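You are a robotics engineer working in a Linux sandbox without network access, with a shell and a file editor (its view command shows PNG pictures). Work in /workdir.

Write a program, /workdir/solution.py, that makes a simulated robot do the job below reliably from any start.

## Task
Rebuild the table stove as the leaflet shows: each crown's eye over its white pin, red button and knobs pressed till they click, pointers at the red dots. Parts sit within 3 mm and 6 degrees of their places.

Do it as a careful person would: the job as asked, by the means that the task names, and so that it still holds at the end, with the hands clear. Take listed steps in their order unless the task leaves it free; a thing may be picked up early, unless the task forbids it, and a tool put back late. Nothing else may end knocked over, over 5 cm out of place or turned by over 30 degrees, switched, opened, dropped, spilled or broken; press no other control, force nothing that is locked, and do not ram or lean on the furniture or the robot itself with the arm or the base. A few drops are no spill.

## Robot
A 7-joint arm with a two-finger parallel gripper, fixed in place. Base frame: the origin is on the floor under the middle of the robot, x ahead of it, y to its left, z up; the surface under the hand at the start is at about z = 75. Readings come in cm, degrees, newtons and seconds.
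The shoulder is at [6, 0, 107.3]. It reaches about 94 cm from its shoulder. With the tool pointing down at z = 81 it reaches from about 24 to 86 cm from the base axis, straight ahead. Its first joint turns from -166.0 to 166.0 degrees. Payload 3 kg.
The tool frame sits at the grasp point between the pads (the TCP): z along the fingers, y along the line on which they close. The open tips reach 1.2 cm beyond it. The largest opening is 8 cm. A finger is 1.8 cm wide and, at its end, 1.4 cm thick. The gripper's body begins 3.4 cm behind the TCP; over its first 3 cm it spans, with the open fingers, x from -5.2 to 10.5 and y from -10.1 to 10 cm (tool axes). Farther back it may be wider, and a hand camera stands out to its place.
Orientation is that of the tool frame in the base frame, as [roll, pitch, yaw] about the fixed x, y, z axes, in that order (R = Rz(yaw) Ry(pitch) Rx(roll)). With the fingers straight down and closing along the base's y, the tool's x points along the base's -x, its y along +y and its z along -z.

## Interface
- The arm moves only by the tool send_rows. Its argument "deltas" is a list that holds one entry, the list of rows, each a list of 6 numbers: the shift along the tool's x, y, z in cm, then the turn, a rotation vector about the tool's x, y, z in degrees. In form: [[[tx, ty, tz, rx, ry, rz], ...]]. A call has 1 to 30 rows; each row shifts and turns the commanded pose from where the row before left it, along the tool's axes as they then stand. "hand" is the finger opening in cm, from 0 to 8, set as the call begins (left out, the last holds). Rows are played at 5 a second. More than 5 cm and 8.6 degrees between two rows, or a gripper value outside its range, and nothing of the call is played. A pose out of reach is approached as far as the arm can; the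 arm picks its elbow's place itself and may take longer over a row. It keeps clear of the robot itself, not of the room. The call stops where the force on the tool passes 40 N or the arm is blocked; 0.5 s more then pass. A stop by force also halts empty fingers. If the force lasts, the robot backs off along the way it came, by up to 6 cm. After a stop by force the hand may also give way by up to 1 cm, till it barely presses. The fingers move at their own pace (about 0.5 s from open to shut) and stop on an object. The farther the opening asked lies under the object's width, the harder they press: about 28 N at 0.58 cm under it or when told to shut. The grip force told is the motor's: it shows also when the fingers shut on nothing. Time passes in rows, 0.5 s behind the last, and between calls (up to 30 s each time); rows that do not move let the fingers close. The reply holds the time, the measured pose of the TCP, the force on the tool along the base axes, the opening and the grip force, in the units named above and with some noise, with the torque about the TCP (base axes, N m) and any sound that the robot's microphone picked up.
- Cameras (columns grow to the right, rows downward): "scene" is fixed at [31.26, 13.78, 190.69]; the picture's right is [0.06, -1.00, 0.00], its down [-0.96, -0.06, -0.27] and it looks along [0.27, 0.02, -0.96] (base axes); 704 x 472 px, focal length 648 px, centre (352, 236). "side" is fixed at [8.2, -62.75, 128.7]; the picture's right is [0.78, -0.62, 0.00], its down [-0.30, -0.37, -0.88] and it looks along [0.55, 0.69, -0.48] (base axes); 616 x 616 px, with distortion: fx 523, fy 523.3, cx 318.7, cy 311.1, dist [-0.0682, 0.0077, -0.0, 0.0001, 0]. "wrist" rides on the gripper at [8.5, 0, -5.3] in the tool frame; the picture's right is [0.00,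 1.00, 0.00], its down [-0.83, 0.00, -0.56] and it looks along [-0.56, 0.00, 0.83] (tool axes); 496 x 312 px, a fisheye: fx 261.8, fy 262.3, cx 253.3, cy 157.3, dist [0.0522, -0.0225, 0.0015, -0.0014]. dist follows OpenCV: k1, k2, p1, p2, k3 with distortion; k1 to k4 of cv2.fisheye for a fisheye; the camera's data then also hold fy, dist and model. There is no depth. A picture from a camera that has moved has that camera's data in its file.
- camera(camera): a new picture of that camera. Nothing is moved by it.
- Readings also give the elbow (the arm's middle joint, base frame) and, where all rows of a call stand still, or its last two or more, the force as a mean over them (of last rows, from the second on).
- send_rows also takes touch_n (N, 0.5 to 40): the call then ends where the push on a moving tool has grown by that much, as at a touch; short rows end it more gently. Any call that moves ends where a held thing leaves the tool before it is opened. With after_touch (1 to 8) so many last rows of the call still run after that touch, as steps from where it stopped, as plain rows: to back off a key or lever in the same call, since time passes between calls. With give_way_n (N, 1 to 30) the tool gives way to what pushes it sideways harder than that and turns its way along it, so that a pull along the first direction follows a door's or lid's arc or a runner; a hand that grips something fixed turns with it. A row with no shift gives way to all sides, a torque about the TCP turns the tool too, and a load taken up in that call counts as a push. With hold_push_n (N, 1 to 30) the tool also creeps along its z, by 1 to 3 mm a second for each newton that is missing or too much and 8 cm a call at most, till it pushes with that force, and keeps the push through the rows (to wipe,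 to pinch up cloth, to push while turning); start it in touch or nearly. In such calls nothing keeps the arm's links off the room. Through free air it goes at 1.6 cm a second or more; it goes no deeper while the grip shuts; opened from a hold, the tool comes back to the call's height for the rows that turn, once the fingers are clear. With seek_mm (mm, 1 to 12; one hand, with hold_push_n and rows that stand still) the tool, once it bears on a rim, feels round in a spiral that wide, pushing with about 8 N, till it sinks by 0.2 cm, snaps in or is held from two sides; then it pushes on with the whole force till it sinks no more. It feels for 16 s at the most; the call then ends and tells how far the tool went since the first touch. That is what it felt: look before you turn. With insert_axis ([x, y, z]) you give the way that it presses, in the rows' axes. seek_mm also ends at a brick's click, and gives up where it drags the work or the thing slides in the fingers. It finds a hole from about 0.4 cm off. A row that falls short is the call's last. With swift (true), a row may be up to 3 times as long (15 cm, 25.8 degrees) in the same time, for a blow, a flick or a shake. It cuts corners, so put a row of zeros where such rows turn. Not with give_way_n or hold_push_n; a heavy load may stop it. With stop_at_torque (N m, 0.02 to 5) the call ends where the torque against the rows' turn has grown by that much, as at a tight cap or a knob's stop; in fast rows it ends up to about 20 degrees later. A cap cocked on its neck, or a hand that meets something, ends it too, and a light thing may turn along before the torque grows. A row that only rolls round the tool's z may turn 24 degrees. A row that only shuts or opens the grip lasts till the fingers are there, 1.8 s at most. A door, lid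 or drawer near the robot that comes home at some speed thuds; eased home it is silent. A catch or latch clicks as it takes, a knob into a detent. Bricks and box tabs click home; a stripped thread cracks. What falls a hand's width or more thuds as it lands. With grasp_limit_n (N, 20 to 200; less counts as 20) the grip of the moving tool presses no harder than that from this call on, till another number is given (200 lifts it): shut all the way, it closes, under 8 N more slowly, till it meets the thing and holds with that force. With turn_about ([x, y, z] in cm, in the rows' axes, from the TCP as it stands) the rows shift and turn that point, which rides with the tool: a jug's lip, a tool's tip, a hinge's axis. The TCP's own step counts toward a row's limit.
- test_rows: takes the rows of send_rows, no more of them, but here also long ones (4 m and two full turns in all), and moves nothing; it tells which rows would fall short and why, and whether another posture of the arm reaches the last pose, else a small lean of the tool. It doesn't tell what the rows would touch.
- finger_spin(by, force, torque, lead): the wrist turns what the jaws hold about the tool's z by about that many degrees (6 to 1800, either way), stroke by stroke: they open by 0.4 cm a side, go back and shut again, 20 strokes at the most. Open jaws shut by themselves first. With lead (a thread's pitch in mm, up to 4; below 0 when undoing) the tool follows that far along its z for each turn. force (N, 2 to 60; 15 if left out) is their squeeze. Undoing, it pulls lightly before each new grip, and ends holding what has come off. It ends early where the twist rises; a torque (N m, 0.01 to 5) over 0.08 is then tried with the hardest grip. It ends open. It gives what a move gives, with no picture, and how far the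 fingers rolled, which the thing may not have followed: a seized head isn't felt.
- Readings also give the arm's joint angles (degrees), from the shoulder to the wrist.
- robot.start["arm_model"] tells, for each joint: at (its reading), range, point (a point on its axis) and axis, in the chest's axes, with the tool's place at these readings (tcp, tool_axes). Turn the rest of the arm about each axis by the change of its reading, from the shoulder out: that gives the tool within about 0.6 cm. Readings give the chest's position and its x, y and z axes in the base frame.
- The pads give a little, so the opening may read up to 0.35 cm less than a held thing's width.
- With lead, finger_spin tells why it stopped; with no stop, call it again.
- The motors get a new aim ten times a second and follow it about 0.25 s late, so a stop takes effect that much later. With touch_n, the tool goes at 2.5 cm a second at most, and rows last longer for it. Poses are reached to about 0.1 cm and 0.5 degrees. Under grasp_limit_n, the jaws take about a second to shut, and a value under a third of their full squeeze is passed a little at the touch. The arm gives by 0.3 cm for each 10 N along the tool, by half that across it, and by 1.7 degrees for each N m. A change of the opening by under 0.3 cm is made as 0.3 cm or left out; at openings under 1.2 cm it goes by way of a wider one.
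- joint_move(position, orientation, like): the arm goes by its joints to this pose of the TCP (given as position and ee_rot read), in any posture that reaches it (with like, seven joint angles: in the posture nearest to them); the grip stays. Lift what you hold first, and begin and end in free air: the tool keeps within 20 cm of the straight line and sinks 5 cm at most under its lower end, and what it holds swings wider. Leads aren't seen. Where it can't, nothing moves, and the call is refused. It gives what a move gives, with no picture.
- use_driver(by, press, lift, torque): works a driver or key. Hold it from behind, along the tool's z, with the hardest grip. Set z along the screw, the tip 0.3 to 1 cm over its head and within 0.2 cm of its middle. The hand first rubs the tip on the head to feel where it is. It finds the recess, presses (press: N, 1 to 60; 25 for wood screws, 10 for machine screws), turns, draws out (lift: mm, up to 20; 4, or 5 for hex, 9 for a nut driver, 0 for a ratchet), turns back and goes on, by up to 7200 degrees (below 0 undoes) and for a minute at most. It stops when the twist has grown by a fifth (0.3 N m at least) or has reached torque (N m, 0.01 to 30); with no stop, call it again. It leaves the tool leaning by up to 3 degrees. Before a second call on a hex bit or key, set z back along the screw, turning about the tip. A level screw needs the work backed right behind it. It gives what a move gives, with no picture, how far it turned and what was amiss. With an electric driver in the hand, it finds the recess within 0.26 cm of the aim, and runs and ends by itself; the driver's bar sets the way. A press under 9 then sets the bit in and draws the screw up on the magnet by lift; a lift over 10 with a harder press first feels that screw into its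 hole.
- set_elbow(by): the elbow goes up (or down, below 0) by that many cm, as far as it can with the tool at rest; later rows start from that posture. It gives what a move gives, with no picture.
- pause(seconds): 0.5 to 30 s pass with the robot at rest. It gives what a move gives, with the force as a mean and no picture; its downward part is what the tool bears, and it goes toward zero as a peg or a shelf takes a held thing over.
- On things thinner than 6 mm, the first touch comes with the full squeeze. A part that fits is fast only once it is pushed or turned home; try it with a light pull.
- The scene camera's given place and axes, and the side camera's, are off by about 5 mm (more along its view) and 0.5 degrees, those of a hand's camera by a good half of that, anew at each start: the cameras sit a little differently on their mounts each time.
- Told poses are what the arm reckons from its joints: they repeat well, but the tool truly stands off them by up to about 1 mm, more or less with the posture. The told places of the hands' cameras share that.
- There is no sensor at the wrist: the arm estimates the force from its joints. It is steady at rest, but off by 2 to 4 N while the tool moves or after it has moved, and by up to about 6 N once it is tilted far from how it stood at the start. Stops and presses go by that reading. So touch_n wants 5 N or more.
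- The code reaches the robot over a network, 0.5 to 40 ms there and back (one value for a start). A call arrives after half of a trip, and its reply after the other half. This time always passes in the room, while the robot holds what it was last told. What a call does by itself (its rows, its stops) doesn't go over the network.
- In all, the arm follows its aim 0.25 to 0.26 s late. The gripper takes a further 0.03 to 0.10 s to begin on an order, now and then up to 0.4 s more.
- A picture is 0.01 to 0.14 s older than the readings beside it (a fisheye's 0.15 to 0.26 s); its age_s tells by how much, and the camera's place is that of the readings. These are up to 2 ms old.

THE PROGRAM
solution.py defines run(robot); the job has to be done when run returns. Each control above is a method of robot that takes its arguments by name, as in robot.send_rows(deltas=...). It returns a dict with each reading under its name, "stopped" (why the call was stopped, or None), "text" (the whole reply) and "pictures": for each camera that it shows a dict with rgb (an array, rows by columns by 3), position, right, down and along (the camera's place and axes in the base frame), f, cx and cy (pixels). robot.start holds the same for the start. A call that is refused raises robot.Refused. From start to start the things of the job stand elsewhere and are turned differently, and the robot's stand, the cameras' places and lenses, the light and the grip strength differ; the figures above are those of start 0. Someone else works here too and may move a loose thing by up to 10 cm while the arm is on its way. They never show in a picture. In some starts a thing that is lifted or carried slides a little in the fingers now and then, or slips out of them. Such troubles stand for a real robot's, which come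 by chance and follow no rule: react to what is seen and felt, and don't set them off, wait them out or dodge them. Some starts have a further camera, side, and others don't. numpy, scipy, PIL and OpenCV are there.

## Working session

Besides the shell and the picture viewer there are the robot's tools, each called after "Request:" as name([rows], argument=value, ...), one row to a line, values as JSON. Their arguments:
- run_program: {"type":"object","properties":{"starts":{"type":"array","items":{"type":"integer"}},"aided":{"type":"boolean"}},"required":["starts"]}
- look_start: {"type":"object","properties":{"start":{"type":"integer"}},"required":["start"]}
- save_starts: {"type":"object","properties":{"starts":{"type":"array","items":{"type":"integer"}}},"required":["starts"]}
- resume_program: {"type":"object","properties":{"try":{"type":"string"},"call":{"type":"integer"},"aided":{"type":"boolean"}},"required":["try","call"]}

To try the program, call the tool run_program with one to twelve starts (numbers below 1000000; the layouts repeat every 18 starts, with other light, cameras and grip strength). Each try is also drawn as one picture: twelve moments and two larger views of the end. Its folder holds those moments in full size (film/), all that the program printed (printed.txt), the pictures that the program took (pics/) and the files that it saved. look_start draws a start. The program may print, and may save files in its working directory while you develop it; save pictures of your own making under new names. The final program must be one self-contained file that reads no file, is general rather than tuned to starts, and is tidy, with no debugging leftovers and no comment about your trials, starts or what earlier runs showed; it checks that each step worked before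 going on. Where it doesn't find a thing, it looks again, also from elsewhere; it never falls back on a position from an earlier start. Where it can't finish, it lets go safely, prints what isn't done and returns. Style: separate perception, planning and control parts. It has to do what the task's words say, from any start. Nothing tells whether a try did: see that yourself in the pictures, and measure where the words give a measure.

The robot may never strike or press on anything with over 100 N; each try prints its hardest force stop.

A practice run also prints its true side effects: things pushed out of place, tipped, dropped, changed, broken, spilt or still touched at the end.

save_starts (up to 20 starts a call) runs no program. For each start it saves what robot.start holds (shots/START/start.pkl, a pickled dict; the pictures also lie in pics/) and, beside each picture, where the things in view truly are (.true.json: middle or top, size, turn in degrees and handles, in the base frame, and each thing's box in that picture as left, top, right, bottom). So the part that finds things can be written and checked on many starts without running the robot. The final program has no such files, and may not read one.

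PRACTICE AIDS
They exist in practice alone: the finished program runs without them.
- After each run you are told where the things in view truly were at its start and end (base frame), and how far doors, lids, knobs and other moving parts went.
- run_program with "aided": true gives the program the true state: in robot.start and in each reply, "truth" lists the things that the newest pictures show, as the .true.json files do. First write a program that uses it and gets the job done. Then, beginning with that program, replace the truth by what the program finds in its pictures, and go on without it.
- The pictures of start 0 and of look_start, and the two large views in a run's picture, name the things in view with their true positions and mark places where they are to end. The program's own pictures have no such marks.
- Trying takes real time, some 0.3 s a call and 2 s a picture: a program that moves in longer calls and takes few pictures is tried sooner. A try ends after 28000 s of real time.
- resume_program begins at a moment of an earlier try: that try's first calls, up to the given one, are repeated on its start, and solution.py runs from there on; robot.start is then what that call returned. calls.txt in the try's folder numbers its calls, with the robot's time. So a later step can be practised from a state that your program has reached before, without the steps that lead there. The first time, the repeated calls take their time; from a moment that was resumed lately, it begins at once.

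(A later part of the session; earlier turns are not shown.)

```bash
cd /workdir; cat src/e_planning.py
```

```text
# ============================================================================
# Planning: postures, clearances, viewpoints, grasps and paths
# ============================================================================

DOWN = pose(rotation=np.diag([-1.0, 1.0, -1.0]))
UPPER_ARM, FOREARM, FOREARM_KINK = 32.66, 39.28, 12.1
WRIST_BACK, WRIST_ASIDE, WRIST_RADIUS = 20.7, 8.8, 6.5
ROLL_LIMITS = (-209, 119)
TRAVEL_MARGIN, SAG = 1.5, 10
ROW_SHIFT, ROW_TURN = 4.0, 8.0
CARRY_SHIFT, DESCENT_SHIFT = 2.5, 1.2  # shorter rows with a part in the hand, and on the way down
HANGING_CLOTH = np.array([(0, 0, 20.0)])  # the hem of a pinched cloth, in the tool's frame


def penalty(value, limit, easy):
    """Nothing on the easy side, rising to 1 at the limit, and endless beyond it."""
    share = (value - easy) / (limit - easy)
    return math.inf if share > 1 else max(share, 0.0) ** 2


def lean_and_heading(tool):
    """Split the tool's orientation into a lean from the vertical and the heading of its camera."""
    axis = np.cross(-UP, tool[:3, 2])
    lean = unit(axis) * math.radians(angle_between(-UP, tool[:3, 2]))
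    return lean, yaw_of(twist(np.r_[0, 0, 0, -lean]) @ tool @ DOWN)


class Posture:
    """The arm with its elbow up and the tool at a given pose."""

    def __init__(self, shoulder, tool):
        axis = tool[:3, 2]
        flange = tool[:3, 3] - WRIST_BACK * axis
        outward = unit((flange - shoulder) * [1, 1, 0])
        aside = outward
        for _ in range(4):
            self.wrist = flange - WRIST_ASIDE * aside
            line = self.wrist - shoulder
            self.reach = np.linalg.norm(line)
            cosine = (self.reach ** 2 + FOREARM ** 2 - UPPER_ARM ** 2) / (2 * self.reach * FOREARM)
            pitch = math.asin(line[2] / self.reach) - math.acos(min(cosine, 1.0)) - math.radians(FOREARM_KINK)
            forearm = unit(line * [1, 1, 0]) * math.cos(pitch) + UP * math.sin(pitch)
            aside = unit(forearm - axis * (forearm @ axis))
        self.bend = angle_between(forearm, axis)
        self.swivel = angle_between(aside, outward - axis * (outward @ axis))
        roll = math.degrees(math.atan2(aside @ tool[:3, 1], -aside @ tool[:3, 0]))
        self.roll = wrap(roll - np.mean(ROLL_LIMITS)) + np.mean(ROLL_LIMITS)
        self.bearing = math.degrees(math.atan2(outward[1], outward[0]))
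        self.cost = (penalty(self.reach, 70.7, 68.0) + penalty(self.reach, 28, 36)
                     + penalty(self.bend, 14, 30) + penalty(self.swivel, 60, 25)
                     + penalty(self.roll, ROLL_LIMITS[0] + 10, ROLL_LIMITS[0] + 35)
                     + penalty(self.roll, ROLL_LIMITS[1] - 10, ROLL_LIMITS[1] - 35))


class Room:
    """What the hand has to keep clear of."""

    FENCE = Model([Box((-90, -25, -5), (-61, 60, 90)), Box((61, -25, -5), (90, 60, 90)),
                   Box((-90, 36, -5), (90, 60, 90))])

    def __init__(self, workplace, shoulder, *without):
        self.shoulder, self.board, self.stove = shoulder, workplace.board, workplace.stove
        self.bulky = [(TABLE, np.eye(4)), (STOVE_BODY, self.stove), (BOARD, self.board),
                      (self.FENCE, self.board), (LEAFLET, workplace.leaflet)]
        things = [carry(T, cloud_of(model, 0.7 if model is STOVE_BODY else 0.35))
                  for model, T in workplace.bodies(*without)]
        self.things = np.vstack(things)
        self.top = self.things[:, 2].max()
        self.clouds = [*things, carry(workplace.leaflet, cloud_of(LEAFLET, 1.0))]
        self.extents = [(cloud.min(0), cloud.max(0)) for cloud in self.clouds]

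    @staticmethod
    def cells(points):
        return tuple(np.clip(np.round(points[:, :2]).astype(int) + 120, 0, 240).T)

    def relief(self):
        """For each square centimetre, the height of the tallest thing near it."""
        heights = np.full((241, 241), TABLE_LEVEL + 3.5, np.float32)
        np.maximum.at(heights, self.cells(self.things), self.things[:, 2])
        return cv2.dilate(heights, np.ones((7, 7)))

    def rise_needed(self, points):
        """How far the points have to go up to pass over what is under them."""
        return (self.relief[self.cells(points)] + TRAVEL_MARGIN - points[:, 2]).max()

    def clearances(self, model, T):
        """Distances, up to 1.5 cm, between a model at pose T and each thing near it."""
        points = carry(T, cloud_of(model, 3.0))
        found = [body.distance(carry(inverse(B), points), 1.5).min() for body, B in self.bulky]
        low, high, back = points.min(0) - 1.5, points.max(0) + 1.5, inverse(T)
        for cloud, (least, most) in zip(self.clouds, self.extents):
            if (least < high).all() and (most > low).all():
                near = cloud[((cloud > low) & (cloud < high)).all(1)]
                found.append(model.distance(carry(back, near), 1.5).min(initial=1.5))
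        return found

    def arm_clearances(self, tool):
        wrist = Posture(self.shoulder, tool).wrist[None]
        return [*self.clearances(PALM, tool),
                *(body.distance(carry(inverse(B), wrist), 9)[0] - WRIST_RADIUS for body, B in self.bulky)]

    def is_free(self, tool, opening, margin):
        return min(self.arm_clearances(tool) + self.clearances(fingers(round(opening, 1)), tool)) > margin

    def cost(self, tool, opening, least=0.1):
        """Grows as the hand gets near things; the fingers may come as near as `least`."""
        cost = sum(penalty(c, 0.25, 1.2) for c in self.arm_clearances(tool))
        if cost < math.inf:
            cost += sum(penalty(c, least, 0.7) for c in self.clearances(fingers(round(opening, 1)), tool)) / 2
        return cost


def backed_off(tool, distance):
    """The tool drawn back as steeply as it can without moving across its fingers."""
    across = tool[:3, 1]
    return pose(unit(UP - across * across[2]) * distance) @ tool


def viewpoints(room, mount, point, distance, tilts, heading):
    """Tool poses from which the wrist camera looks at a point from different sides, one for each tilt."""
    stove_back = inverse(room.stove)
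    around = carry(stove_back, point + 2.0 * np.array([q[:3, 0] for q in QUARTERS]))
    aim = inverse(pose(carry(mount, (0, -1.0, distance))))
    chosen = []
    for wanted in tilts:
        options = []
        for azimuth, tilt in itertools.product(range(0, 360, 15), {wanted, wanted + 12, wanted + 24, wanted - 12}):
            tool = pose(point) @ turn("z", azimuth) @ turn("y", -tilt) @ DOWN @ aim
            apart = min([abs(wrap(azimuth - other)) for other, _ in chosen], default=180)
            cost = (Posture(room.shoulder, tool).cost + abs(tilt - wanted) / 20
                    + 3 * penalty(apart, 0, 90) + abs(wrap(azimuth - heading)) / 400)
            if cost < math.inf:
                cost += 4 * STOVE_BODY.hides(around, carry(stove_back @ tool, mount[:3, 3])).mean()
                options.append((cost, azimuth, tool))
        for _, azimuth, tool in sorted(options, key=lambda option: option[0]):
            if room.is_free(tool, 8.0, 1.4):
                chosen.append((azimuth, tool))
                heading = azimuth
                break
    return [tool for _, tool in chosen]


class Grasp(NamedTuple):
    """The tool's pose in a part's frame, as the fingers close and once the part hangs in them."""
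    take: np.ndarray
    hold: np.ndarray
    width: float
    opening: float
    cost: float


class Plan(NamedTuple):
    """A grasp, and the one of a part's twin poses that it is meant for."""
    grasp: Grasp
    source: np.ndarray


def pinch(frame, tip, tilt, width, gap_each_side, cost=0.0):
    """Pads that close along the frame's y on its z axis, the middle of their tips at height `tip`."""
    tool = frame @ shift(z=tip) @ turn("y", tilt) @ DOWN @ shift(z=-1.2)
    return Grasp(tool, tool, width, width + 2 * gap_each_side, cost + (tilt / 30) ** 2)


def ring_grasps():
    """Pinches on the sloping wall; once lifted, the wall lies flat against the pads."""
    for flip, (lean, tip, cost) in itertools.product((0, 180), ((15, 0.8, 0.0), (7, 0.72, 0.3), (0, 0.7, 0.6))):
        take = shift(0, -5.55, tip) @ turn("x", lean) @ turn("z", flip) @ DOWN @ shift(z=-1.2)
        hold = shift(0, -5.89, 1.86) @ turn("x", 29) @ turn("z", flip) @ DOWN
        yield Grasp(take, hold, 0.15, 2.2, cost)


def support_grasps():
    """Pinches on the corner of a post and its arm, best with the camera over the support."""
    for flip, tilt in itertools.product((0, 180), range(-36, 37, 6)):
        corner = QUARTERS[0] @ shift(6.55 + 0.015 * tilt * (1 if flip else -1)) @ turn("z", flip)
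        yield pinch(corner, 2.75 + abs(tilt) / 80, tilt, 0.68, 0.7, 1.0 if flip else 0.0)


def crown_grasps(kind):
    """Pinches across the crown, clear of its eye and best with the eye in the camera's sight."""
    eye = Model(kind.model.solids[1:]).skin(0.3)
    for angle, tilt in itertools.product(range(0, 360, 5), range(-36, 37, 4)):
        grasp = pinch(turn("z", angle), 1.15, tilt, 2 * kind.radius, 0.4, 0.3 * (0 < angle < 180))
        clearance = fingers(grasp.width).distance(carry(inverse(grasp.take), eye), 1.0).min()
        if clearance > 0.15:
            yield grasp._replace(cost=grasp.cost + penalty(clearance, 0.15, 0.7))


def lid_grasps(kind):
    return (pinch(np.eye(4), 0.78, tilt, 2 * kind.radius, 0.5) for tilt in range(-28, 29, 4))


def knob_grasps():
    """Pinches on the bar: across it or, failing that, along it."""
    for angle, tilt in itertools.product(range(0, 360, 90), range(-30, 31, 6)):
        across = angle % 180 == 90
        yield pinch(turn("z", angle), 1.55, tilt, 1.2 if across else 3.4, 0.6, 0.0 if across else 2.0)


def button_grasps():
    """Pinches across the button; the slanted ones also take it when it lies on its side."""
    return (pinch(np.eye(4), 0.5 + abs(tilt) / 120, tilt, 1.8, 0.6) for tilt in range(-48, 49, 6))


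def rim_grasps(kind):
    """Pinches across a small part from any side, for one that has tumbled; the nearer its top the better."""
    core = kind.core.skin(0.35)
    heights = core[np.hypot(*core[:, :2].T) > kind.radius - 0.03, 2]
    waist = shift(z=(heights.min() + heights.max()) / 2)
    angles = range(0, 360, 10) if kind.marks else [0]
    for angle, tilt in itertools.product(angles, range(-180, 180, 6)):
        for aside, depth in ((0, 0.6), (0, 0.3), (0.45, 0.35), (-0.45, 0.35), (0.65, 0.2), (-0.65, 0.2)):
            tool = waist @ turn("z", angle) @ turn("y", tilt) @ DOWN @ shift(aside, 0, depth - 1.2)
            yield Grasp(tool, tool, 2 * kind.radius, 2 * kind.radius + 1.0, 4 + abs(tilt) / 6 + 2 * abs(aside) - depth)


def with_sidesteps(grasps):
    """The grasps, and the same with the pads moved sideways to get past something close by."""
    return [g._replace(take=g.take @ shift(x), hold=g.hold @ shift(x), cost=g.cost + 3 * abs(x))
            for g in grasps for x in (0, -0.35, 0.35)]


GRASPS = {RING: list(ring_grasps()), SUPPORT: list(support_grasps()),
          KNOB: with_sidesteps(knob_grasps()), BUTTON: with_sidesteps(button_grasps()),
          **{kind: list(crown_grasps(kind)) for kind in (LARGE_CROWN, SMALL_CROWN)},
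          **{kind: with_sidesteps(lid_grasps(kind)) for kind in (LARGE_LID, SMALL_LID)}}


def twins(kind, T):
    """The poses in which a part looks as it does at T."""
    return [T @ turn("z", angle) for angle in range(0, 360, kind.period or 10)]


def nearest_twin(kind, T, other):
    return min(twins(kind, T), key=lambda twin: gap(twin, other)[1])


def release_opening(grasp):
    return max(grasp.width + 0.9, 1.3)


def easiest(room, poses, grip, opening, bound=math.inf, least=0.1):
    """The cost of the easiest of a part's poses for a hand at `grip`, and that pose."""
    options = sorted(((Posture(room.shoulder, T @ grip).cost, T) for T in poses), key=lambda option: option[0])
    best = None
    for cost, T in options:
        if cost >= bound:
            break
        cost += room.cost(T @ grip, opening, least)
        if cost < bound:
            above = backed_off(T @ grip, 4.0)
            cost += room.cost(above, opening) + Posture(room.shoulder, above).cost
        if cost < bound:
            bound, best = cost, T
    return (math.inf, None) if best is None else (bound, best)


def plan_release(room, kind, targets, grasp, bound=math.inf):
    """The easiest of the target poses to let a part go in, and its cost."""
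    least = -0.45 if kind is RING else 0.05
    return easiest(room, targets, grasp.hold, release_opening(grasp), bound, least)


def plan_grasp(room, part, targets=None, shunned=(), least=0.1):
    """The easiest way to take a part and, if `targets` lists poses for its pose, to bring it to one of them."""
    kind, bound, best = part.kind, math.inf, None
    tumbled = targets is None and not kind.wide and lean_of(part.pose) > 25
    sources = np.array(twins(kind, part.pose))
    for grasp in sorted([*GRASPS[kind], *(rim_grasps(kind) if tumbled else ())], key=lambda g: g.cost):
        if grasp.cost >= bound:
            break
        tools = sources @ grasp.take
        handy = (tools[:, 2, 2] < -0.5) & (np.abs(tools[:, 2, 1]) < (0.2 if tumbled else 0.7))
        poses = [T for T, tool in zip(sources[handy], tools[handy])
                 if not any(distance < 2 and angle < 12 for distance, angle in (gap(tool, s) for s in shunned))]
        cost, source = easiest(room, poses, grasp.take, grasp.opening, bound - grasp.cost, least)
        if source is not None and targets is not None:
            cost += plan_release(room, kind, targets(source), grasp, bound - grasp.cost - cost)[0]
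        if cost < math.inf:
            bound, best = grasp.cost + cost, Plan(grasp, source)
    return best


def free_spots(workplace, room, part):
    """Level, empty places in easy reach where a part can be set down, the nearest first."""
    rim = (part.kind.radius + 2) * np.array([T[:3, 0] for T in QUARTERS])
    taken, spots = np.vstack([room.things[::7], workplace.reserved]), []
    for spot in workplace.spots(3.0):
        levels, on_board = workplace.ground(spot + rim), carry(inverse(workplace.board), spot)
        if (np.ptp(levels) < 0.1 and 40 < np.linalg.norm((spot - room.shoulder)[:2]) < 68
                and -30 < on_board[1] < 10 and abs(on_board[0]) < 45):
            space = distance_to(taken, spot) - part.kind.radius
            if space > 3:
                crowding = 4 * max(0.0, 10 - space)
                spots.append((crowding + np.linalg.norm(spot - part.middle), shift(*spot[:2], levels[0])))
    return [spot for _, spot in sorted(spots, key=lambda entry: entry[0])]


def plan_set_down(room, kind, grasp, spots):
    """The pose over one of the spots in which a held part is let go, as low and upright as can be."""
    ways = itertools.product(range(0, 121, 10), (0.0, 0.5, 2.0))
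    for lean, drop in sorted(ways, key=lambda way: way[0] + 15 * way[1]):
        leans = [twist(np.r_[0, 0, 0, grasp.hold[:3, 1] * math.radians(angle)]) for angle in (lean, -lean)]
        tipped = min(leans, key=lambda T: (T @ grasp.hold)[2, 2]) @ pose(-kind.middle)
        raised = shift(z=drop - carry(tipped, kind.cloud)[:, 2].min()) @ tipped
        for spot in spots:
            _, resting = plan_release(room, kind, [spot @ turn("z", yaw) @ raised for yaw in range(0, 360, 15)], grasp)
            if resting is not None:
                return resting
    return None


def place_at_edge(room, home):
    """A place about on the table's front edge, on the side of a cloth's home and in easy reach."""
    side = np.sign(carry(inverse(room.board), home)[0])
    places = (room.board @ shift(side * x, BOUNDS[0, 1], -BOARD_HEIGHT) for x in range(36, 48))
    return min(places, key=lambda T: abs(distance_to(T[None, :3, 3], room.shoulder) - 55))


def hooked_on(edge):
    """The pose of a support that rests on an edge with two posts hanging down in front of it."""
    return edge @ shift(0, 3.8, -0.92) @ turn("x", 11)


def swing_to_trail(anchor, support, snag):
    """The turn about the vertical, in degrees, after which a support's cloth trails away from the edge."""
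    x, y, _ = (snag - support) @ anchor[:3, :3]
    return math.degrees(math.atan2(x, y))


def grasps_under(cloth, support):
    """The tool's poses for those grasps of a support that a cloth is in the way of."""
    tools = (T @ grasp.take for T in twins(SUPPORT, support) for grasp in GRASPS[SUPPORT][::2])
    return [tool for tool in tools if distance_to(cloth, tool[:3, 3]) < 1.5]


def lane_between(workplace, start, end):
    """The points of the table that a cloth sweeps on its way."""
    line = np.linspace(start, end, 30)
    return np.array([spot for spot in workplace.spots(2.0) if distance_to(line, spot) < 13])


def reaching_out(room, point, heading=None):
    """The tool at a point, leaning in or out no more than it should; by default its camera is on the far side."""
    bearing = math.degrees(math.atan2(point[1] - room.shoulder[1], point[0] - room.shoulder[0]))
    swivel = turn("z", 180 if heading is None else heading - bearing)
    tools = {lean: pose(point) @ turn("z", bearing) @ turn("y", -lean) @ swivel @ DOWN for lean in range(-15, 61, 3)}
    costs = {lean: Posture(room.shoulder, tool).cost + abs(lean) / 15 for lean, tool in tools.items()}
    return next((tools[lean] for lean in sorted(costs, key=costs.get)
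                 if costs[lean] + room.cost(tools[lean], 0.0, -1) < math.inf), None)


def pull_direction(room, support, snag):
    """The level direction of a pull on a snag that neither swings a hooked support nor slides it along the edge."""
    return unit((snag - support + 30 * room.board[:3, 1]) * [1, 1, 0])


def plan_pinch(room, support, snag, cloth):
    """The tool's pose that pinches a cloth well inside its hem, about 9 cm behind its snag."""
    way = pull_direction(room, support, snag)
    around = np.array([(np.linalg.norm(cloth - point, axis=1) < 2.5).mean() for point in cloth])
    costs = (np.linalg.norm(cloth - snag - 9 * way, axis=1) + 15 * (1 - around / around.max())
             + 5 * np.maximum(5.5 - (cloth - snag) @ way, 0))
    x, y, _ = cloth[np.argmin(costs)]
    return reaching_out(room, (x, y, TABLE_LEVEL + 2.0), yaw_of(room.board) + 90)


def plan_pull(room, support, snag, pinch):
    """The waypoints in reach of a slightly rising pull that starts with enough slack to wind the cloth."""
    way, first = pull_direction(room, support, snag), max(distance_to(snag[None], pinch) - 4, 5)
    points = ((*(snag + way * (first + far))[:2], TABLE_LEVEL + 2.9 + 0.13 * far) for far in np.arange(0, 24, 2.6))
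    return list(itertools.takewhile(lambda tool: tool is not None, (reaching_out(room, point) for point in points)))


def plan_cloth_release(room, start, home):
    """The tool's pose, on the way from a start to a cloth's home, that is nearest to that home."""
    points = ((x, y, TABLE_LEVEL + 4.5) for x, y, _ in np.linspace(home, start, 40))
    return next((tool for tool in (reaching_out(room, point) for point in points) if tool is not None), None)


def rake_stroke(workplace, cloth, home):
    """The poses of a support that pushes a cloth home, two posts ahead and dipped to the ground."""
    way = (home - cloth.mean(0)) * [1, 1, 0]
    along = (cloth - home) @ unit(way)
    facing = turn("z", math.degrees(math.atan2(way[1], way[0]))) @ turn("y", 7)
    poses = []
    for front in np.arange(np.percentile(along, 2) - 3, 0, 0.7):
        T = pose(home + unit(way) * (front - 5.3)) @ facing
        points = carry(T, SUPPORT.cloud)
        ground = np.max([workplace.ground(points + unit(way) * ahead) for ahead in (-1, 0, 1)], axis=0)
        poses.append(shift(z=0.25 + (ground - points[:, 2]).max()) @ T)
        if np.maximum(along, front + 3.5).mean() > 0:
            break
    return poses


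def plan_stroke(room, stroke, grasp):
    """The tool's poses along as much of a held support's stroke as is in reach."""
    for count in range(len(stroke), 4, -1):
        _, end = plan_release(room, SUPPORT, twins(SUPPORT, stroke[count - 1]), grasp)
        if end is not None:
            return [T @ inverse(stroke[count - 1]) @ end @ grasp.hold for T in stroke[:count]]
    return None


def straight(start, goal, step=ROW_SHIFT, step_turn=ROW_TURN):
    """Poses along a straight line, one for each row."""
    distance, angle = gap(start, goal)
    count = max(1, math.ceil(distance / step - 0.05), math.ceil(angle / step_turn - 0.05))
    return [blend(start, goal, (k + 1) / count) for k in range(count)]


def sweep(shoulder, start, roll, goal, step=ROW_SHIFT):
    """Poses from start to goal that turn the hand the way round that its last joint allows."""
    (lean0, heading0), (lean1, heading1) = lean_and_heading(start), lean_and_heading(goal)
    first, last = Posture(shoulder, start), Posture(shoulder, goal)
    wanted = wrap(last.bearing - first.bearing) - (last.roll - roll)
    swing = wanted + wrap(heading1 - heading0 - wanted)
    angle = abs(swing) + math.degrees(np.linalg.norm(lean1 - lean0))
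    count = max(1, math.ceil(gap(start, goal)[0] / step), math.ceil(angle / ROW_TURN))
    return [twist(np.r_[start[:3, 3] + s * (goal[:3, 3] - start[:3, 3]), lean0 + s * (lean1 - lean0)])
            @ turn("z", heading0 + s * swing) @ DOWN for s in np.arange(1, count + 1) / count]


def through(poses, step):
    """Poses along straight lines from each of the given ones to the next."""
    return [T for A, B in zip(poses, poses[1:]) for T in straight(A, B, step)]


def load_of(kind, grasp):
    """The points of a held part in the tool's frame, as it hangs and as it may sag between the pads."""
    points = carry(inverse(grasp.hold), cloud_of(kind.model, 1.0))
    return np.vstack([carry(turn("y", angle), points) for angle in (-SAG, 0, SAG)])


def route(room, start, roll, goal, opening, load=None):
    """Legs that rise, cross over what is in the way and come down to the goal; None if there is no way.

    `load` holds the points of a held part in the tool's frame.  The empty hand crosses above
    everything; a part is carried slowly and no higher than it needs to be.
    """
    points = np.vstack([cloud_of(PALM, 3.0), cloud_of(fingers(round(opening, 1)), 3.0), *([] if load is None else [load])])
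    step = ROW_SHIFT if load is None else CARRY_SHIFT
    direct, hub = [start, *sweep(room.shoulder, start, roll, goal, 0.9 * step)], carry(room.board, (0, -10, 0))
    bulge = np.sqrt(np.abs(np.sin(np.linspace(0, np.pi, len(direct)))))
    for extra, detour in itertools.product((0, 8), (0, 0.25, 0.5, 0.9)):
        path = [shift(*(detour * share * (hub - T[:3, 3])[:2])) @ T for T, share in zip(direct, bulge)]
        levels = np.array([T[2, 3] + room.rise_needed(carry(T, points)) for T in path])
        if load is None:
            levels = np.maximum(levels, [room.top + TRAVEL_MARGIN - (points @ T[2, :3]).min() for T in path])
        levels = np.minimum(np.maximum.accumulate(levels), np.maximum.accumulate(levels[::-1])[::-1])
        levels = maximum_filter1d(levels, 3) + extra
        path = [shift(z=max(0.0, level - T[2, 3])) @ T for T, level in zip(path, levels)]
        reaches = np.array([Posture(room.shoulder, T).reach for T in path])
        in_reach = (reaches > min(27, reaches[0] - 1, reaches[-1] - 1)) & (reaches < 71.2)
        if in_reach[1:-1].all() and all(room.is_free(T, opening, 0.8) for T in path[1:-1]):
            legs = [straight(start, path[0], step), through(path, step), straight(path[-1], goal, DESCENT_SHIFT)]
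            return [leg for leg, begin in zip(legs, (start, path[0], path[-1])) if max(gap(begin, leg[-1])) > 0.3]
    return None


def drawn_in(bearing, roll=0.0):
    """A pose high and near to the robot, clear of everything on the table."""
    return turn("z", bearing) @ shift(44, 0, 112) @ turn("z", -roll) @ DOWN
```

```bash
cd /workdir; cat src/f_control.py src/0_head.py; cat dev/ed.py; cat build.sh
```

```text
# ============================================================================
# Control: moving, touching and gripping
# ============================================================================

TOUCH_FORCE, TAUT_FORCE, SEEK_FORCE, PRESS_FORCE = 6.0, 8.0, 10.0, 30.0
TUGS = 4
CLEAR_LEVEL = TABLE_LEVEL + 23
GIVE = 0.035  # cm by which the arm yields for each newton along the tool


class Setback(Exception):
    """A step did not go as planned."""


class Impasse(Exception):
    """The job can't be finished."""


class Arm:
    def __init__(self, robot):
        self.robot, self.state = robot, robot.start
        chest = pose(robot.start["chest position"], np.array(robot.start["chest axes"]).T)
        self.shoulder = carry(chest, robot.start["arm_model"]["point"][1])
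        self.opening, self.clicks = robot.start["grip_width"], 0

    @property
    def pose(self):
        return pose(self.state["position"], Rotation.from_euler("xyz", self.state["ee_rot"], degrees=True).as_matrix())

    @property
    def roll(self):
        return self.state["joint angles"][6]

    @property
    def elbow_drift(self):
        return abs(self.state["joint angles"][2])

    @property
    def heading(self):
        return lean_and_heading(self.pose)[1]

    @property
    def width(self):
        return self.state["grip_width"]

    @property
    def empty(self):
        """Whether the fingers have met."""
        return self.width < 0.05

    def play(self, poses, **options):
        """Go through the poses, a row for each; False if the robot stopped on the way."""
        self.opening = options.get("hand", self.opening)
        steps = [untwist(inverse(A) @ B) for A, B in zip([self.pose, *poses], poses)]
        rows = [[*map(float, step[:3]), *map(math.degrees, step[3:])] for step in steps]
        for first in range(0, len(rows), 30):
            self.state = self.robot.send_rows(deltas=[rows[first:first + 30]], **options)
            self.clicks += any(word in str(self.state.get("heard")) for word in ("snap", "click"))
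            if self.state["stopped"]:
                return False
        return True

    def follow(self, poses, **options):
        """Go through poses in free air."""
        if not self.play(poses, **options):
            raise Setback(f"the arm was stopped ({self.state['stopped']})")
        distance, angle = gap(self.pose, poses[-1])
        if distance > 1.0 or angle > 4:
            raise Setback("the arm fell short of its goal")

    def settle(self, goal, step=2.0):
        """Go to a pose in free air as exactly as the arm can."""
        self.follow(straight(self.pose, goal, step))
        distance, angle = gap(self.pose, goal)
        if distance > 0.06 or angle > 0.3:
            self.follow([goal])

    def rise_to(self, level):
        """Go straight up as far towards a level as the arm gets."""
        if self.pose[2, 3] < level - 0.5:
            self.play(straight(self.pose, shift(z=level - self.pose[2, 3]) @ self.pose, CARRY_SHIFT))

    def draw_in(self, bearing):
        """Go by the joints to a pose near the robot, with the elbow straight over the arm."""
        roll = float(np.clip(self.roll, *np.add(ROLL_LIMITS, (30, -30))))
        goal = drawn_in(bearing, roll)
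        self.rise_to(CLEAR_LEVEL)
        self.state = self.robot.joint_move(
            position=goal[:3, 3].tolist(), like=[bearing, -30, 0, 142, 0, 68, roll],
            orientation=Rotation.from_matrix(goal[:3, :3]).as_euler("xyz", degrees=True).tolist())
        if gap(self.pose, goal)[0] > 3:
            raise Setback("the arm could not be drawn in")

    def rest(self):
        """Stand still; returns the mean force on the tool."""
        self.play([self.pose] * 3)
        return np.array(self.state.get("mean force", self.state["force"]))

    def grip(self, opening):
        if opening != self.opening:
            self.play([self.pose] * 4, hand=float(opening))

    def feel(self, way, step, force=TOUCH_FORCE):
        """Move by the vector `way` until something is touched; True if it was."""
        start = self.pose
        return not self.play(straight(start, pose(way) @ start, step), touch_n=force)

    def seek(self, direction):
        """Bear on a rim and feel round in a small spiral till the held part sinks in."""
        axis = self.pose[:3, :3].T @ direction
        self.play([self.pose] * 3, hold_push_n=SEEK_FORCE, seek_mm=3.0, insert_axis=axis.tolist())

    def pinch_up(self):
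        """Bear lightly on what the open fingers touch and shut them."""
        self.play([self.pose] * 6, hold_push_n=TOUCH_FORCE + 2)
        self.play([self.pose] * 6, hold_push_n=TOUCH_FORCE + 2, hand=0.0)

    def tug(self, poses, least):
        """Pull through close-set poses, past the first `least` only while something resists.

        Where the arm is held back, it eases off and pulls again.
        """
        done, tugs = 0, 0
        while done < len(poses) and tugs < TUGS and (done < least or math.hypot(*self.state["force"][:2]) > TAUT_FORCE):
            if self.play(poses[done:done + 4]):
                done += 4
            else:
                done, tugs, least = max(done - 8, 0), tugs + 1, max(least, done + 4)
                self.play(straight(self.pose, poses[done], 0.5))

    def press_until_click(self, direction, idle):
        """Push harder step by step till a click is heard or the force allowed is reached."""
        for _ in range(12):
            if self.clicks or (idle - self.state["force"]) @ direction > PRESS_FORCE:
                break
            self.play([pose(direction * 0.08 * k) @ self.pose for k in (1, 2)])

    def ease(self, direction, idle):
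        """Take the push along a direction off the tool."""
        push = (idle - self.state["force"]) @ direction
        if push > 4:
            self.play([pose(-direction * GIVE * (push - 3)) @ self.pose])


class Cameras:
    def __init__(self, robot, arm):
        self.robot, self.arm = robot, arm
        self.mount = inverse(arm.pose) @ View(robot.start["pictures"]["wrist"]).told
        self.corrections = {}

    def view(self, name):
        return View(self.robot.camera(camera=name)["pictures"][name], self.corrections.get(name))

    def wrist(self):
        """A wrist picture taken at rest, with the fingers masked out."""
        self.arm.rest()
        return self.view("wrist").behind([(finger_shadow(self.arm.width), self.arm.pose)])
"""Rebuild the table stove in the leaflet's order.

The things are found by fitting edge models to the pictures of the scene camera
and the wrist camera.  Each part is taken with a grasp that also suits its seat,
measured in the hand, seated by touch and checked by sight.
"""

import collections
import copy
import functools
import itertools
import math
from typing import NamedTuple

import cv2
import numpy as np
from numpy.lib.stride_tricks import sliding_window_view
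from scipy.ndimage import maximum_filter1d
from scipy.spatial.transform import Rotation
def sub(f,a,b,n=1):
    s=open(f).read(); assert s.count(a)>=1,(f,a); open(f,'w').write(s.replace(a,b) if n==0 else s.replace(a,b,n))
def between(f,a,b,new):
    s=open(f).read(); i=s.index(a); j=s.index(b,i) if b else len(s); open(f,'w').write(s[:i]+new+s[j:])
A,B,C,D,E,F,G=[f'/workdir/src/{x}.py' for x in ('a_geometry','b_models','c_camera','d_perception','e_planning','f_control','g_task')]
TAIL='/workdir/dev/tail.py'
#!/bin/bash
cd /workdir
python - "$@" <<'P'
import glob,sys
parts=[open(f).read().strip('\n') for f in sorted(glob.glob('src/*.py'))]
if len(sys.argv)>1: parts.append(open('dev/tail.py').read())
open('solution.py','w').write('\n\n\n'.join(parts)+'\n')
P
python -c "
import time;t=time.time()
import solution;print('import',round(time.time()-t,1))"
```

```bash
cd /workdir; cat src/d_perception.py
```

```text
# ============================================================================
# Perception: what is known of the workplace, and finding its things
# ============================================================================

BOUNDS = np.array([(-58, -43), (58, 32)])  # the corners of the table's usable top, in the board's frame
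FAINT, CREDIBLE, CONVINCING = 0.23, 0.42, 0.56
CLOTH_CELL = 0.5


class Part:
    """A part of the stove: its seat in the stove's frame and where it was last seen."""

    def __init__(self, name, kind, seat):
        self.name, self.kind, self.seat = name, kind, seat
        self.pose, self.seated, self.clicked, self.on_cloth = None, False, False, False

    @property
    def middle(self):
        return carry(self.pose, self.kind.middle)

    def overlaps(self, kind, point):
        """Whether this part is where the middle of a part of that kind is seen."""
        return (self.pose is not None and self.kind.wide == kind.wide and (self.kind is kind or not self.seated)
                and np.linalg.norm((self.middle - point)[:2]) < min(kind.radius, 4) + 0.5)


class Tangle:
    """A cloth caught on a pan support: where the two were found and where the support can be anchored."""

    def __init__(self, home, origin, anchor):
        self.home, self.origin, self.anchor = home, origin, anchor
        self.cloth, self.pulls, self.returns = home, 0, 0


class Workplace:
    def __init__(self):
        self.stove = self.board = self.leaflet = None
        self.parts = [Part(*step) for step in LEAFLET_STEPS]
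        self.reserved = np.empty((0, 3))  # points on which nothing is to be set down

    def move_stove(self, T):
        for part in self.parts:
            if part.seated:
                part.pose = T @ inverse(self.stove) @ part.pose
        self.stove = T

    def note(self, part, T):
        """Put a part down as seen at T, where no other loose part can be."""
        for other in self.parts:
            if not other.seated and other.overlaps(part.kind, carry(T, part.kind.middle)):
                other.pose = None
        part.pose = T

    def ground(self, points):
        """Height of the surface under each point: the table, the board or the stove's top."""
        on_board, on_stove = (carry(inverse(T), points) for T in (self.board, self.stove))
        level = TABLE_LEVEL + BOARD_HEIGHT * (np.abs(on_board[..., :2]) < BOARD_HALF).all(-1)
        top = points[..., 2] - on_stove[..., 2] / self.stove[2, 2]
        return np.where((np.abs(on_stove[..., :2]) < STOVE_HALF).all(-1), top, level)

    def on_stove(self, point):
        return self.ground(point) > TABLE_LEVEL + 2 * BOARD_HEIGHT

    def pile_height(self, point, radius):
        """How high the fittings and the seated parts stand over the ground around a point."""
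        points = np.vstack([carry(T, cloud_of(model, 0.35)) for model, T in self.fixed_bodies()[1:]])
        near = np.linalg.norm(points[:, :2] - point[:2], axis=1) < radius
        return (points[near, 2] - self.ground(point)).max(initial=0.0)

    def admits(self, kind, T):
        """From 0 to 1: whether a part can be at this pose without sticking in something."""
        points = carry(T, kind.cloud[::3])
        depth = -min(model.distance(carry(inverse(B), points), 0.1).min()
                     for model, B in [(TABLE_MIDDLE, self.board), (BOARD, self.board), *self.fixed_bodies()])
        return np.interp(depth, (0.35, 1.2), (1.0, 0.3))

    def flat_on_ground(self, T):
        """The pose nearest to T that stands flat on the surface under it."""
        slope = self.stove if self.on_stove(T[:3, 3]) else np.eye(4)
        return pose((*T[:2, 3], self.ground(T[:3, 3])), slope[:3, :3]) @ turn("z", yaw_of(inverse(slope) @ T))

    def onto_ground(self, view, pixel, height):
        """Where the line of sight through a pixel first comes to `height` over the ground."""
        levels = np.arange(TABLE_LEVEL + 9, TABLE_LEVEL - 0.2, -0.1) + height
        ray = view.at_level(pixel, levels[:, None])
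        return ray[np.argmax(levels <= self.ground(ray) + height)]

    def part_bodies(self, *without):
        """The (model, pose) of each part whose place is known."""
        return [(p.kind.model, p.pose) for p in self.parts if p not in without and p.pose is not None]

    def seated_bodies(self, without=None):
        return [(p.kind.model, p.pose) for p in self.parts if p is not without and p.seated]

    def seated_solids(self):
        """The solids of the seated parts, in the stove's frame."""
        return [solid.moved(p.seat) for p in self.parts if p.seated for solid in p.kind.model.solids]

    def fixed_bodies(self, without=None):
        return [(STOVE_BODY, self.stove), (FITTINGS, self.stove), *self.seated_bodies(without)]

    def bodies(self, *without):
        return [(STOVE_BODY, self.stove), (FITTINGS, self.stove), *self.part_bodies(*without)]

    def neighbours(self, part):
        """The loose parts close to a part, the nearest first."""
        apart = {p: gap(p.pose, part.pose)[0] - p.kind.radius - part.kind.radius
                 for p in self.parts if p is not part and p.pose is not None and not p.seated}
        return sorted((p for p in apart if apart[p] < 9), key=apart.get)

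    def in_the_way(self, part):
        """The parts that have to come off the stove before this one goes on, the topmost first."""
        later = self.parts[self.parts.index(part) + 1:]
        return [p for p in later[::-1] if (np.allclose(p.seat[:2, 3], part.seat[:2, 3]) if p.seated else
                                           p.pose is not None and self.on_stove(p.middle))]

    def spots(self, spacing):
        """A grid of points over the table."""
        xs, ys = (low + (high - low) * spread(high - low, spacing) for low, high in BOUNDS.T)
        return carry(self.board, [(x, y, 0) for x in xs for y in ys])

    def on_table(self, point, margin=0.0):
        place = carry(inverse(self.board), point)[:2]
        return bool((place > BOUNDS[0] - margin).all() and (place < BOUNDS[1] + margin).all())

    def take_stock(self, view):
        """Find the loose parts in a picture of the whole table; the clearest sighting of a thing names it."""
        loose = [p for p in self.parts if not p.seated]
        kinds = list(dict.fromkeys(p.kind for p in loose))
        for part in loose:
            part.pose = None
        seen = [(found, kind) for kind in kinds for found in sightings(kind, view, self)]
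        for found, kind in sorted(seen, key=lambda entry: -entry[0].score):
            free = [p for p in loose if p.kind is kind and p.pose is None]
            point = carry(found.pose, kind.middle)
            if free and found.score > FAINT and not any(p.overlaps(kind, point) for p in self.parts):
                free[0].pose = found.pose
        for a, b in itertools.combinations(loose, 2):
            if a.kind is b.kind and a.pose is not None and b.pose is not None:
                if (a.middle - b.middle) @ (self.stove @ (a.seat - b.seat))[:3, 3] < 0:
                    a.pose, b.pose = b.pose, a.pose

    def candidates(self, part, view):
        """Points in a picture that are worth a close look when a part is missing, the best first."""
        kind, others = part.kind, [p for p in self.parts if p.seated or p.kind is not part.kind]
        rated = [(f.score, carry(f.pose, kind.middle)) for f in sightings(kind, view, self, 8) if f.score > FAINT]
        known = [(FITTINGS, self.stove), *((p.kind.model, p.pose) for p in others if p.pose is not None)]
        rated += [(CONVINCING, point) for point in patches(kind, view, self, known)]
        points = [point for _, point in sorted(rated, key=lambda entry: -entry[0])
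                  if not any(p.overlaps(kind, point) and p.kind is kind for p in others)]
        mates = [p for p in self.parts if p.kind is kind and p is not part]
        return sorted(distinct(points, 2.0), key=lambda point: any(p.overlaps(kind, point) for p in mates))


def distinct(points, apart):
    kept = []
    for point in points:
        if all(np.linalg.norm(point - other) > apart for other in kept):
            kept.append(point)
    return kept


# ---- the stove, the board and the leaflet ---------------------------------------

def find_stove(view, seated=()):
    """Search a whole picture for the stove with the solids of its seated parts."""
    middle = view.at_level(view.centre, TABLE_LEVEL + BOARD_HEIGHT + STOVE_HEIGHT)
    guesses = [pose(middle) @ turn("z", yaw) for yaw in range(0, 360, 6)]
    span = 0.4 * np.linalg.norm(middle - view.eye)
    sketch, fittings = (Model([*model.solids, *seated]) for model in (STOVE_SKETCH, FITTINGS))
    rough = best_fits(sketch, guesses, [view], span, leeway(3, 3, 2, 2, 2, 10), 4, reaches=COARSE)[0]
    return fit(fittings, rough.pose, [view], leeway(1, 1, 1, 2, 2, 3))


def find_board(view, stove):
    """The board near the stove; its y axis points away from the robot."""
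    view = view.behind([(STOVE_BODY, stove)])
    guesses = [shift(*stove[:2, 3], TABLE_LEVEL + BOARD_HEIGHT) @ turn("z", yaw) for yaw in range(0, 180, 3)]
    found = best_fits(BOARD, guesses, [view], 28, leeway(3, 3, 0.01, 0.002, 0.002, 10), 4, reaches=COARSE)[0]
    facing_away = found.pose[:2, 1] @ found.pose[:2, 3] > 0
    return found if facing_away else found._replace(pose=found.pose @ turn("z", 180))


def leaflet_stand(board):
    """The place right behind the board."""
    return board @ shift(0, BOARD_HALF[1] + 1.5, -BOARD_HEIGHT)


def find_leaflet(view, board):
    guesses = [leaflet_stand(board) @ turn("z", yaw) for yaw in range(-30, 31, 5)]
    return best_fits(LEAFLET, guesses, [view], 12, leeway(3, 3, 0.01, 0.2, 0.002, 10), 3, reaches=COARSE)[0]


def find_table_edge(views, guess):
    """The table's edge near a guess, as a frame on the edge with its y axis towards the table's middle."""
    guesses = [guess @ turn("z", yaw) for yaw in range(-10, 11, 2)]
    found = best_fits(TABLE_EDGE, guesses, views, 7, leeway(0.01, 3, 0.01, 0.002, 0.002, 5), 2, reaches=COARSE)[0]
    x, _, z = carry(inverse(found.pose), guess[:3, 3])
    return fit(TABLE_EDGE, found.pose @ shift(x, 0, z), views, leeway(0.01, 1, 0.01, 0.002, 0.002, 3))


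def calibrate(views, stove):
    """Fit the stove and the wrist camera's true place on its mount to views from all round."""
    correction = np.eye(4)
    slack = np.r_[leeway(2, 2, 2, 3, 3, 3), leeway(0.2, 0.2, 0.2, 0.3, 0.3, 0.3)]
    for reach in (7, 6, 5, 4, 3, 2.5, 2, 2, 1.5):
        normal, pull = np.diag(slack ** -2.0), np.r_[np.zeros(6), -untwist(correction) / slack[6:] ** 2]
        for view in views:
            view.place(view.told @ correction)
            outline = Outline(FITTINGS, stove, view).search(stove, reach)
            misses = outline.misses(stove)
            slopes = np.c_[outline.slopes(stove, np.eye(4)), -outline.slopes(stove, inverse(stove) @ view.frame)]
            weighted = slopes.T * outline.weights(misses, reach)
            normal, pull = normal + weighted @ slopes, pull + weighted @ misses
        step = np.linalg.solve(normal, pull)
        stove, correction = stove @ twist(step[:6]), correction @ twist(step[6:])
    for view in views:
        view.place(view.told @ correction)
    return stove, correction


# ---- colour -----------------------------------------------------------------------

def hue_share(hue, points, views):
    hits = [hit for view in views for hit in hue(*view.pick(view.rgb, points[view.sees(points)]).T)]
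    return np.mean(hits) if hits else 0.0


def colouring(kind, T, views):
    """From 0 to 1: how well a part at this pose shows its colour."""
    return min(1.0, 2 * hue_share(kind.hue, carry(T, kind.cloud[::1 + len(kind.cloud) // 250]), views))


def isolation(kind, T, view):
    """From 0 to 1: a bright part stands out from its surroundings, unlike a patch of cloth."""
    if kind.hue is is_neutral:
        return 1.0
    halo = carry(T, kind.middle) + tube(kind.radius + 1.2, kind.radius + 2.5, 0, 0.1).skin(1.2)
    return (1 - hue_share(kind.hue, halo, [view])) ** 3


def silhouette(bodies, view):
    """The pixels that the bodies cover."""
    mask = np.zeros(view.rgb.shape[:2], np.uint8)
    for model, T in bodies:
        pixels = view.project(carry(T, cloud_of(model, 0.35)))
        columns, rows = np.round(pixels[view.contains(pixels, 0)]).astype(int).T
        mask[rows, columns] = 1
    return cv2.dilate(mask, view.brush(0.8)) > 0


def in_the_open(point, view, workplace):
    return workplace.on_table(point) and view.behind([(LEAFLET, workplace.leaflet)]).sees(point[None])[0]


def patches(kind, view, workplace, known):
    """Points where a picture shows a patch of a small part's colour and size that no known body explains."""
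    if kind.wide:
        return []
    mask = kind.hue(*view.rgb.transpose(2, 0, 1)) & ~silhouette(known, view)
    if kind.hue is is_neutral:
        grey = view.rgb.mean(2).astype(np.uint8)
        mask &= grey < 0.72 * cv2.medianBlur(grey, min(len(view.brush(12)), 255))
    mask = cv2.morphologyEx(mask.astype(np.uint8), cv2.MORPH_OPEN, view.brush(0.9))
    _, _, stats, centres = cv2.connectedComponentsWithStats(mask)
    points = []
    for area, centre in zip(stats[1:, cv2.CC_STAT_AREA], centres[1:]):
        point = workplace.onto_ground(view, centre, kind.middle[2])
        if (0.25 < area * view.pixel_size(point) ** 2 / (np.pi * kind.radius ** 2) < 2.5
                and in_the_open(point, view, workplace) and isolation(kind, pose(point), view) > 0.4):
            points.append(point)
    return points


def find_cloth(view, workplace, point, within):
    """The points covered by the cloth nearest to a point: a large patch, vivid but not of the wood's hue."""
    xs, ys = (np.arange(low, high + 4 * (k == 1), CLOTH_CELL) for k, (low, high) in enumerate(BOUNDS.T))
    grid = carry(workplace.board, np.stack(np.broadcast_arrays(xs, ys[:, None], 0.5), axis=-1))
    view = view.behind([(LEAFLET, workplace.leaflet), *workplace.bodies()])
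    colours = sample(cv2.GaussianBlur(view.rgb / 255, (0, 0), 1.2), view.project(grid))
    hue, saturation, value = cv2.split(cv2.cvtColor(colours, cv2.COLOR_RGB2HSV))
    vivid = (saturation > 0.25) & (value > 0.15) & view.sees(grid.reshape(-1, 3)).reshape(hue.shape)
    if not vivid.any():
        return None
    off_wood = np.abs(wrap(hue - np.median(hue[vivid])))
    share = cv2.GaussianBlur(np.float32(vivid & (off_wood > 7) & (off_wood < 70)), (0, 0), 1 / CLOTH_CELL)
    count, labels = cv2.connectedComponents(np.uint8(share > 0.35))
    found = [grid[labels == k] for k in range(1, count) if (labels == k).sum() * CLOTH_CELL ** 2 > 35]
    nearest = min(found, key=lambda cloth: distance_to(cloth, point), default=None)
    return nearest if found and distance_to(nearest, point) < within else None


def find_snag(support, cloth):
    """The point of a support's ring at which a cloth comes nearest to its middle."""
    offsets = (cloth - support) * [1, 1, 0]
    nearest = offsets[np.argsort(np.linalg.norm(offsets, axis=1))[:40]]
    return support + SUPPORT.radius * unit(nearest.mean(0))


def distance_to(points, point):
    """The level distance from a point to the nearest of some others."""
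    return np.linalg.norm((points - point)[:, :2], axis=1).min()


# ---- the parts ----------------------------------------------------------------------

def leaned(degrees, count):
    """Rotations that lean a thing by the given angle in `count` directions."""
    return [turn("z", a) @ turn("x", degrees) @ turn("z", -a) for a in np.arange(count) * 360 / count]


def levelled(T):
    """A round part's pose, turned about its own axis so that its y axis is level."""
    return T @ turn("z", math.degrees(math.atan2(T[2, 1], T[2, 0])))


def standing_guesses(kind, point, ground):
    """Upright poses at a point; wide parts may hang over an edge."""
    around = point + kind.radius * 0.8 * np.array([T[:3, 0] for T in QUARTERS])
    level = np.median(np.r_[ground(around), ground(point)])
    leans = [np.eye(4), *leaned(6, 6), *leaned(12, 8)] if kind.wide else [np.eye(4)]
    return [shift(*point[:2], level + kind.middle[2]) @ lean @ pose(-kind.middle) for lean in leans]


def tumbled_guesses(kind, point, ground):
    """Poses at a point that lean, lie or stand on their head; wide parts only lean."""
    guesses = []
    for degrees in range(0, 41, 8) if kind.wide else range(0, 181, 18):
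        for lean in leaned(degrees, max(1, round(kind.radius ** 0.5 * 15 * math.sin(math.radians(degrees))))):
            T = lean @ pose(-kind.middle)
            guesses.append(shift(*point[:2], ground(point) - carry(T, kind.cloud)[:, 2].min()) @ T)
    return guesses


def marks_seen(kind, T, views):
    """From 0 to 1: how surely the marks that show a part's turn are where T puts them."""
    return rate(kind.marks, T, [view.behind([(kind.core, T)]) for view in views], 0.5) if kind.marks else 1.0


def fit_turn(kind, T, views, slack, about, least=0.35):
    """Fit a part near T, trying every turn about its own axis; `about` stays where it is in space."""
    fits = [fit(kind.model, T, views, slack, about, least=least)]
    if not kind.marks:
        return fits[0]
    base, masked = fits[0].pose, [view.behind([(kind.core, fits[0].pose)]) for view in views]
    turns = [turn("z", yaw) for yaw in np.arange(0, kind.period, math.degrees(0.3 / kind.radius))]
    turns.sort(key=lambda R: -sum(match(kind.marks, base @ R, view, 0.25)[0].score for view in masked))
    fits += [fit(kind.model, base @ R, views, slack, inverse(R) @ about, least=least) for R in turns[:3]]
    return max(fits, key=lambda f: f.score + marks_seen(kind, f.pose, views) + 0.12 * (f is fits[0]))


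def refit(kind, T, views, slack, about):
    """Fit a known part again; its turn is only doubted where its marks should show and don't."""
    found = fit(kind.model, T, views, slack, about, least=0.2)
    if (marks_seen(kind, found.pose, views) < FAINT
            and share_in_sight(kind.marks, found.pose, [view.behind([(kind.core, found.pose)]) for view in views]) > 0.6):
        turned = fit_turn(kind, T, views, slack, about, 0.2)
        if marks_seen(kind, turned.pose, views) > CREDIBLE:
            return turned
    return found


def identify(kind, guesses, views, credit, span, slack, keep=3, stride=1):
    """Fit a part near the guesses: first its round core, then its turn; `credit` weighs each pose."""
    if kind is KNOB:
        guesses = [T @ turn("z", yaw) for T in guesses for yaw in range(0, 180, 15 if len(guesses) < 9 else 30)]
    about = pose(kind.middle)
    fits = best_fits(kind.model if kind is KNOB else kind.core, guesses, views, span, slack, stride, keep, about=about)
    if kind.marks:
        fits.sort(key=lambda f: -f.score * credit(f.pose))
        fits = [fit_turn(kind, f.pose, views, slack, about) for f in fits[:1 + keep // 4]]
    return by_score(f._replace(score=f.score * credit(f.pose)) for f in fits)[0]


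def likely_points(kind, view, workplace, count):
    """Where a picture is most like a kind of part, by its outline and its colour."""
    tile, peaks = 0.2 * view.focal[0], []
    for centre in itertools.product(*(size * spread(size, 0.9 * tile) for size in view.rgb.shape[1::-1])):
        spot = workplace.onto_ground(view, centre, 0.0)
        span = 0.55 * tile * view.pixel_size(spot)
        if workplace.on_table(spot, span):
            peaks += match(kind.core, pose(spot), view, span, peaks=8)
    rated = []
    for T, score in by_score(peaks):
        point = workplace.onto_ground(view, view.project(carry(T, kind.middle)), kind.middle[2])
        if len(rated) < 40 and in_the_open(point, view, workplace):
            rated.append((score * (0.1 + colouring(kind, T, [view])) * isolation(kind, T, view), point))
    rated += [(0.6, point) for point in patches(kind, view, workplace, [(FITTINGS, workplace.stove)])]
    return distinct([point for _, point in sorted(rated, key=lambda entry: -entry[0])], 1 + kind.radius / 2)[:count]


def sightings(kind, view, workplace, count=7):
    """Fits of a kind of part at its likeliest places in one picture, the best first."""
    slack = leeway(1, 1, 0.2, 3, 3, 8) if kind.wide else leeway(1, 1, 0.02, 0.5, 0.5, 8)
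    masked = [view.behind(workplace.fixed_bodies())]

    def credit(T):
        return colouring(kind, T, masked) * isolation(kind, T, view) * (0.7 if workplace.on_stove(T[:3, 3]) else 1)

    return by_score(identify(kind, standing_guesses(kind, point, workplace.ground), masked, credit, 0.8, slack)
                    for point in likely_points(kind, view, workplace, count))


def find_near(part, point, views, workplace):
    """Fit a loose part to close views of a point: flat on the ground if they allow it, else as it lies."""
    kind, slack = part.kind, leeway(1, 1, 0.5, 4, 4, 8)
    seat, pile = workplace.stove @ part.seat, workplace.pile_height(point, kind.radius)

    def credit(T):
        return colouring(kind, T, views) * workplace.admits(kind, T)

    def also_on_top(guesses):
        return guesses + [shift(z=pile) @ T for T in guesses if pile > 0.5]

    guesses = also_on_top(standing_guesses(kind, point, workplace.ground))
    fits = [identify(kind, guesses + ([] if part.pose is None else [part.pose]), views, credit, 2.0, slack)]
    if np.linalg.norm((seat[:3, 3] - point)[:2]) < 5:
        on_seat = fit_turn(kind, seat, views, leeway(0.3, 0.3, 0.15, 2, 2, 4), pose(kind.middle))
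        fits.append(on_seat._replace(score=on_seat.score * credit(on_seat.pose)))
    found = by_score(fits)[0]
    flat = fit(kind.model, workplace.flat_on_ground(found.pose), views, leeway(0.5, 0.5, 0.05, 0.2, 0.2, 4))
    lies_flat = flat.score * credit(flat.pose) > 0.92 * found.score
    if lies_flat:
        found = found._replace(pose=flat.pose)
    if found.score < CONVINCING or kind is BUTTON or not (lies_flat or kind.wide):
        guesses = also_on_top(tumbled_guesses(kind, point, workplace.ground))
        tumbled = identify(kind, guesses, views, credit, 3.5, slack, 8, 2)
        if tumbled.score > max(found.score + 0.05, CREDIBLE):
            found = tumbled
    return found if kind.marks else found._replace(pose=levelled(found.pose))


def find_in_hand(kind, tool, hold, view):
    """Fit a held part; `hold` is the tool's expected pose in the part's frame."""
    slack = leeway(0.4, 0.1, 0.3, 4, 7, 4) if kind.wide else leeway(0.2, 0.03, 0.12, 0.7, 4, 1.5)

    def slid(slides, reaches):
        return [fit(kind.model, tool @ slide @ inverse(hold), [view], slack, hold, reaches, 0.2) for slide in slides]

    slides = [np.eye(4), shift(z=0.4), shift(0.4), shift(-0.4), turn("y", 10), turn("y", -10)]
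    fits = slid(slides, FINE) + slid(slides, SWEEPING)
    if kind.wide:
        fits += slid((turn(axis, angle) for axis in "xz" for angle in (-10, -5, 5, 10)), SWEEPING)
    if by_score(fits)[0].score < CONVINCING:
        fits += slid((shift(x, 0, z) @ turn("y", angle) for x in (-0.6, 0, 0.6) for z in (0, 0.6)
                      for angle in (-24, -12, 0, 12, 24)), SWEEPING if kind.wide else FINE)
    best = max(fits, key=lambda f: f.score + 0.04 * (f is fits[0]))
    return best if kind.wide else refit(kind, best.pose, [view], slack, inverse(best.pose) @ tool)
```

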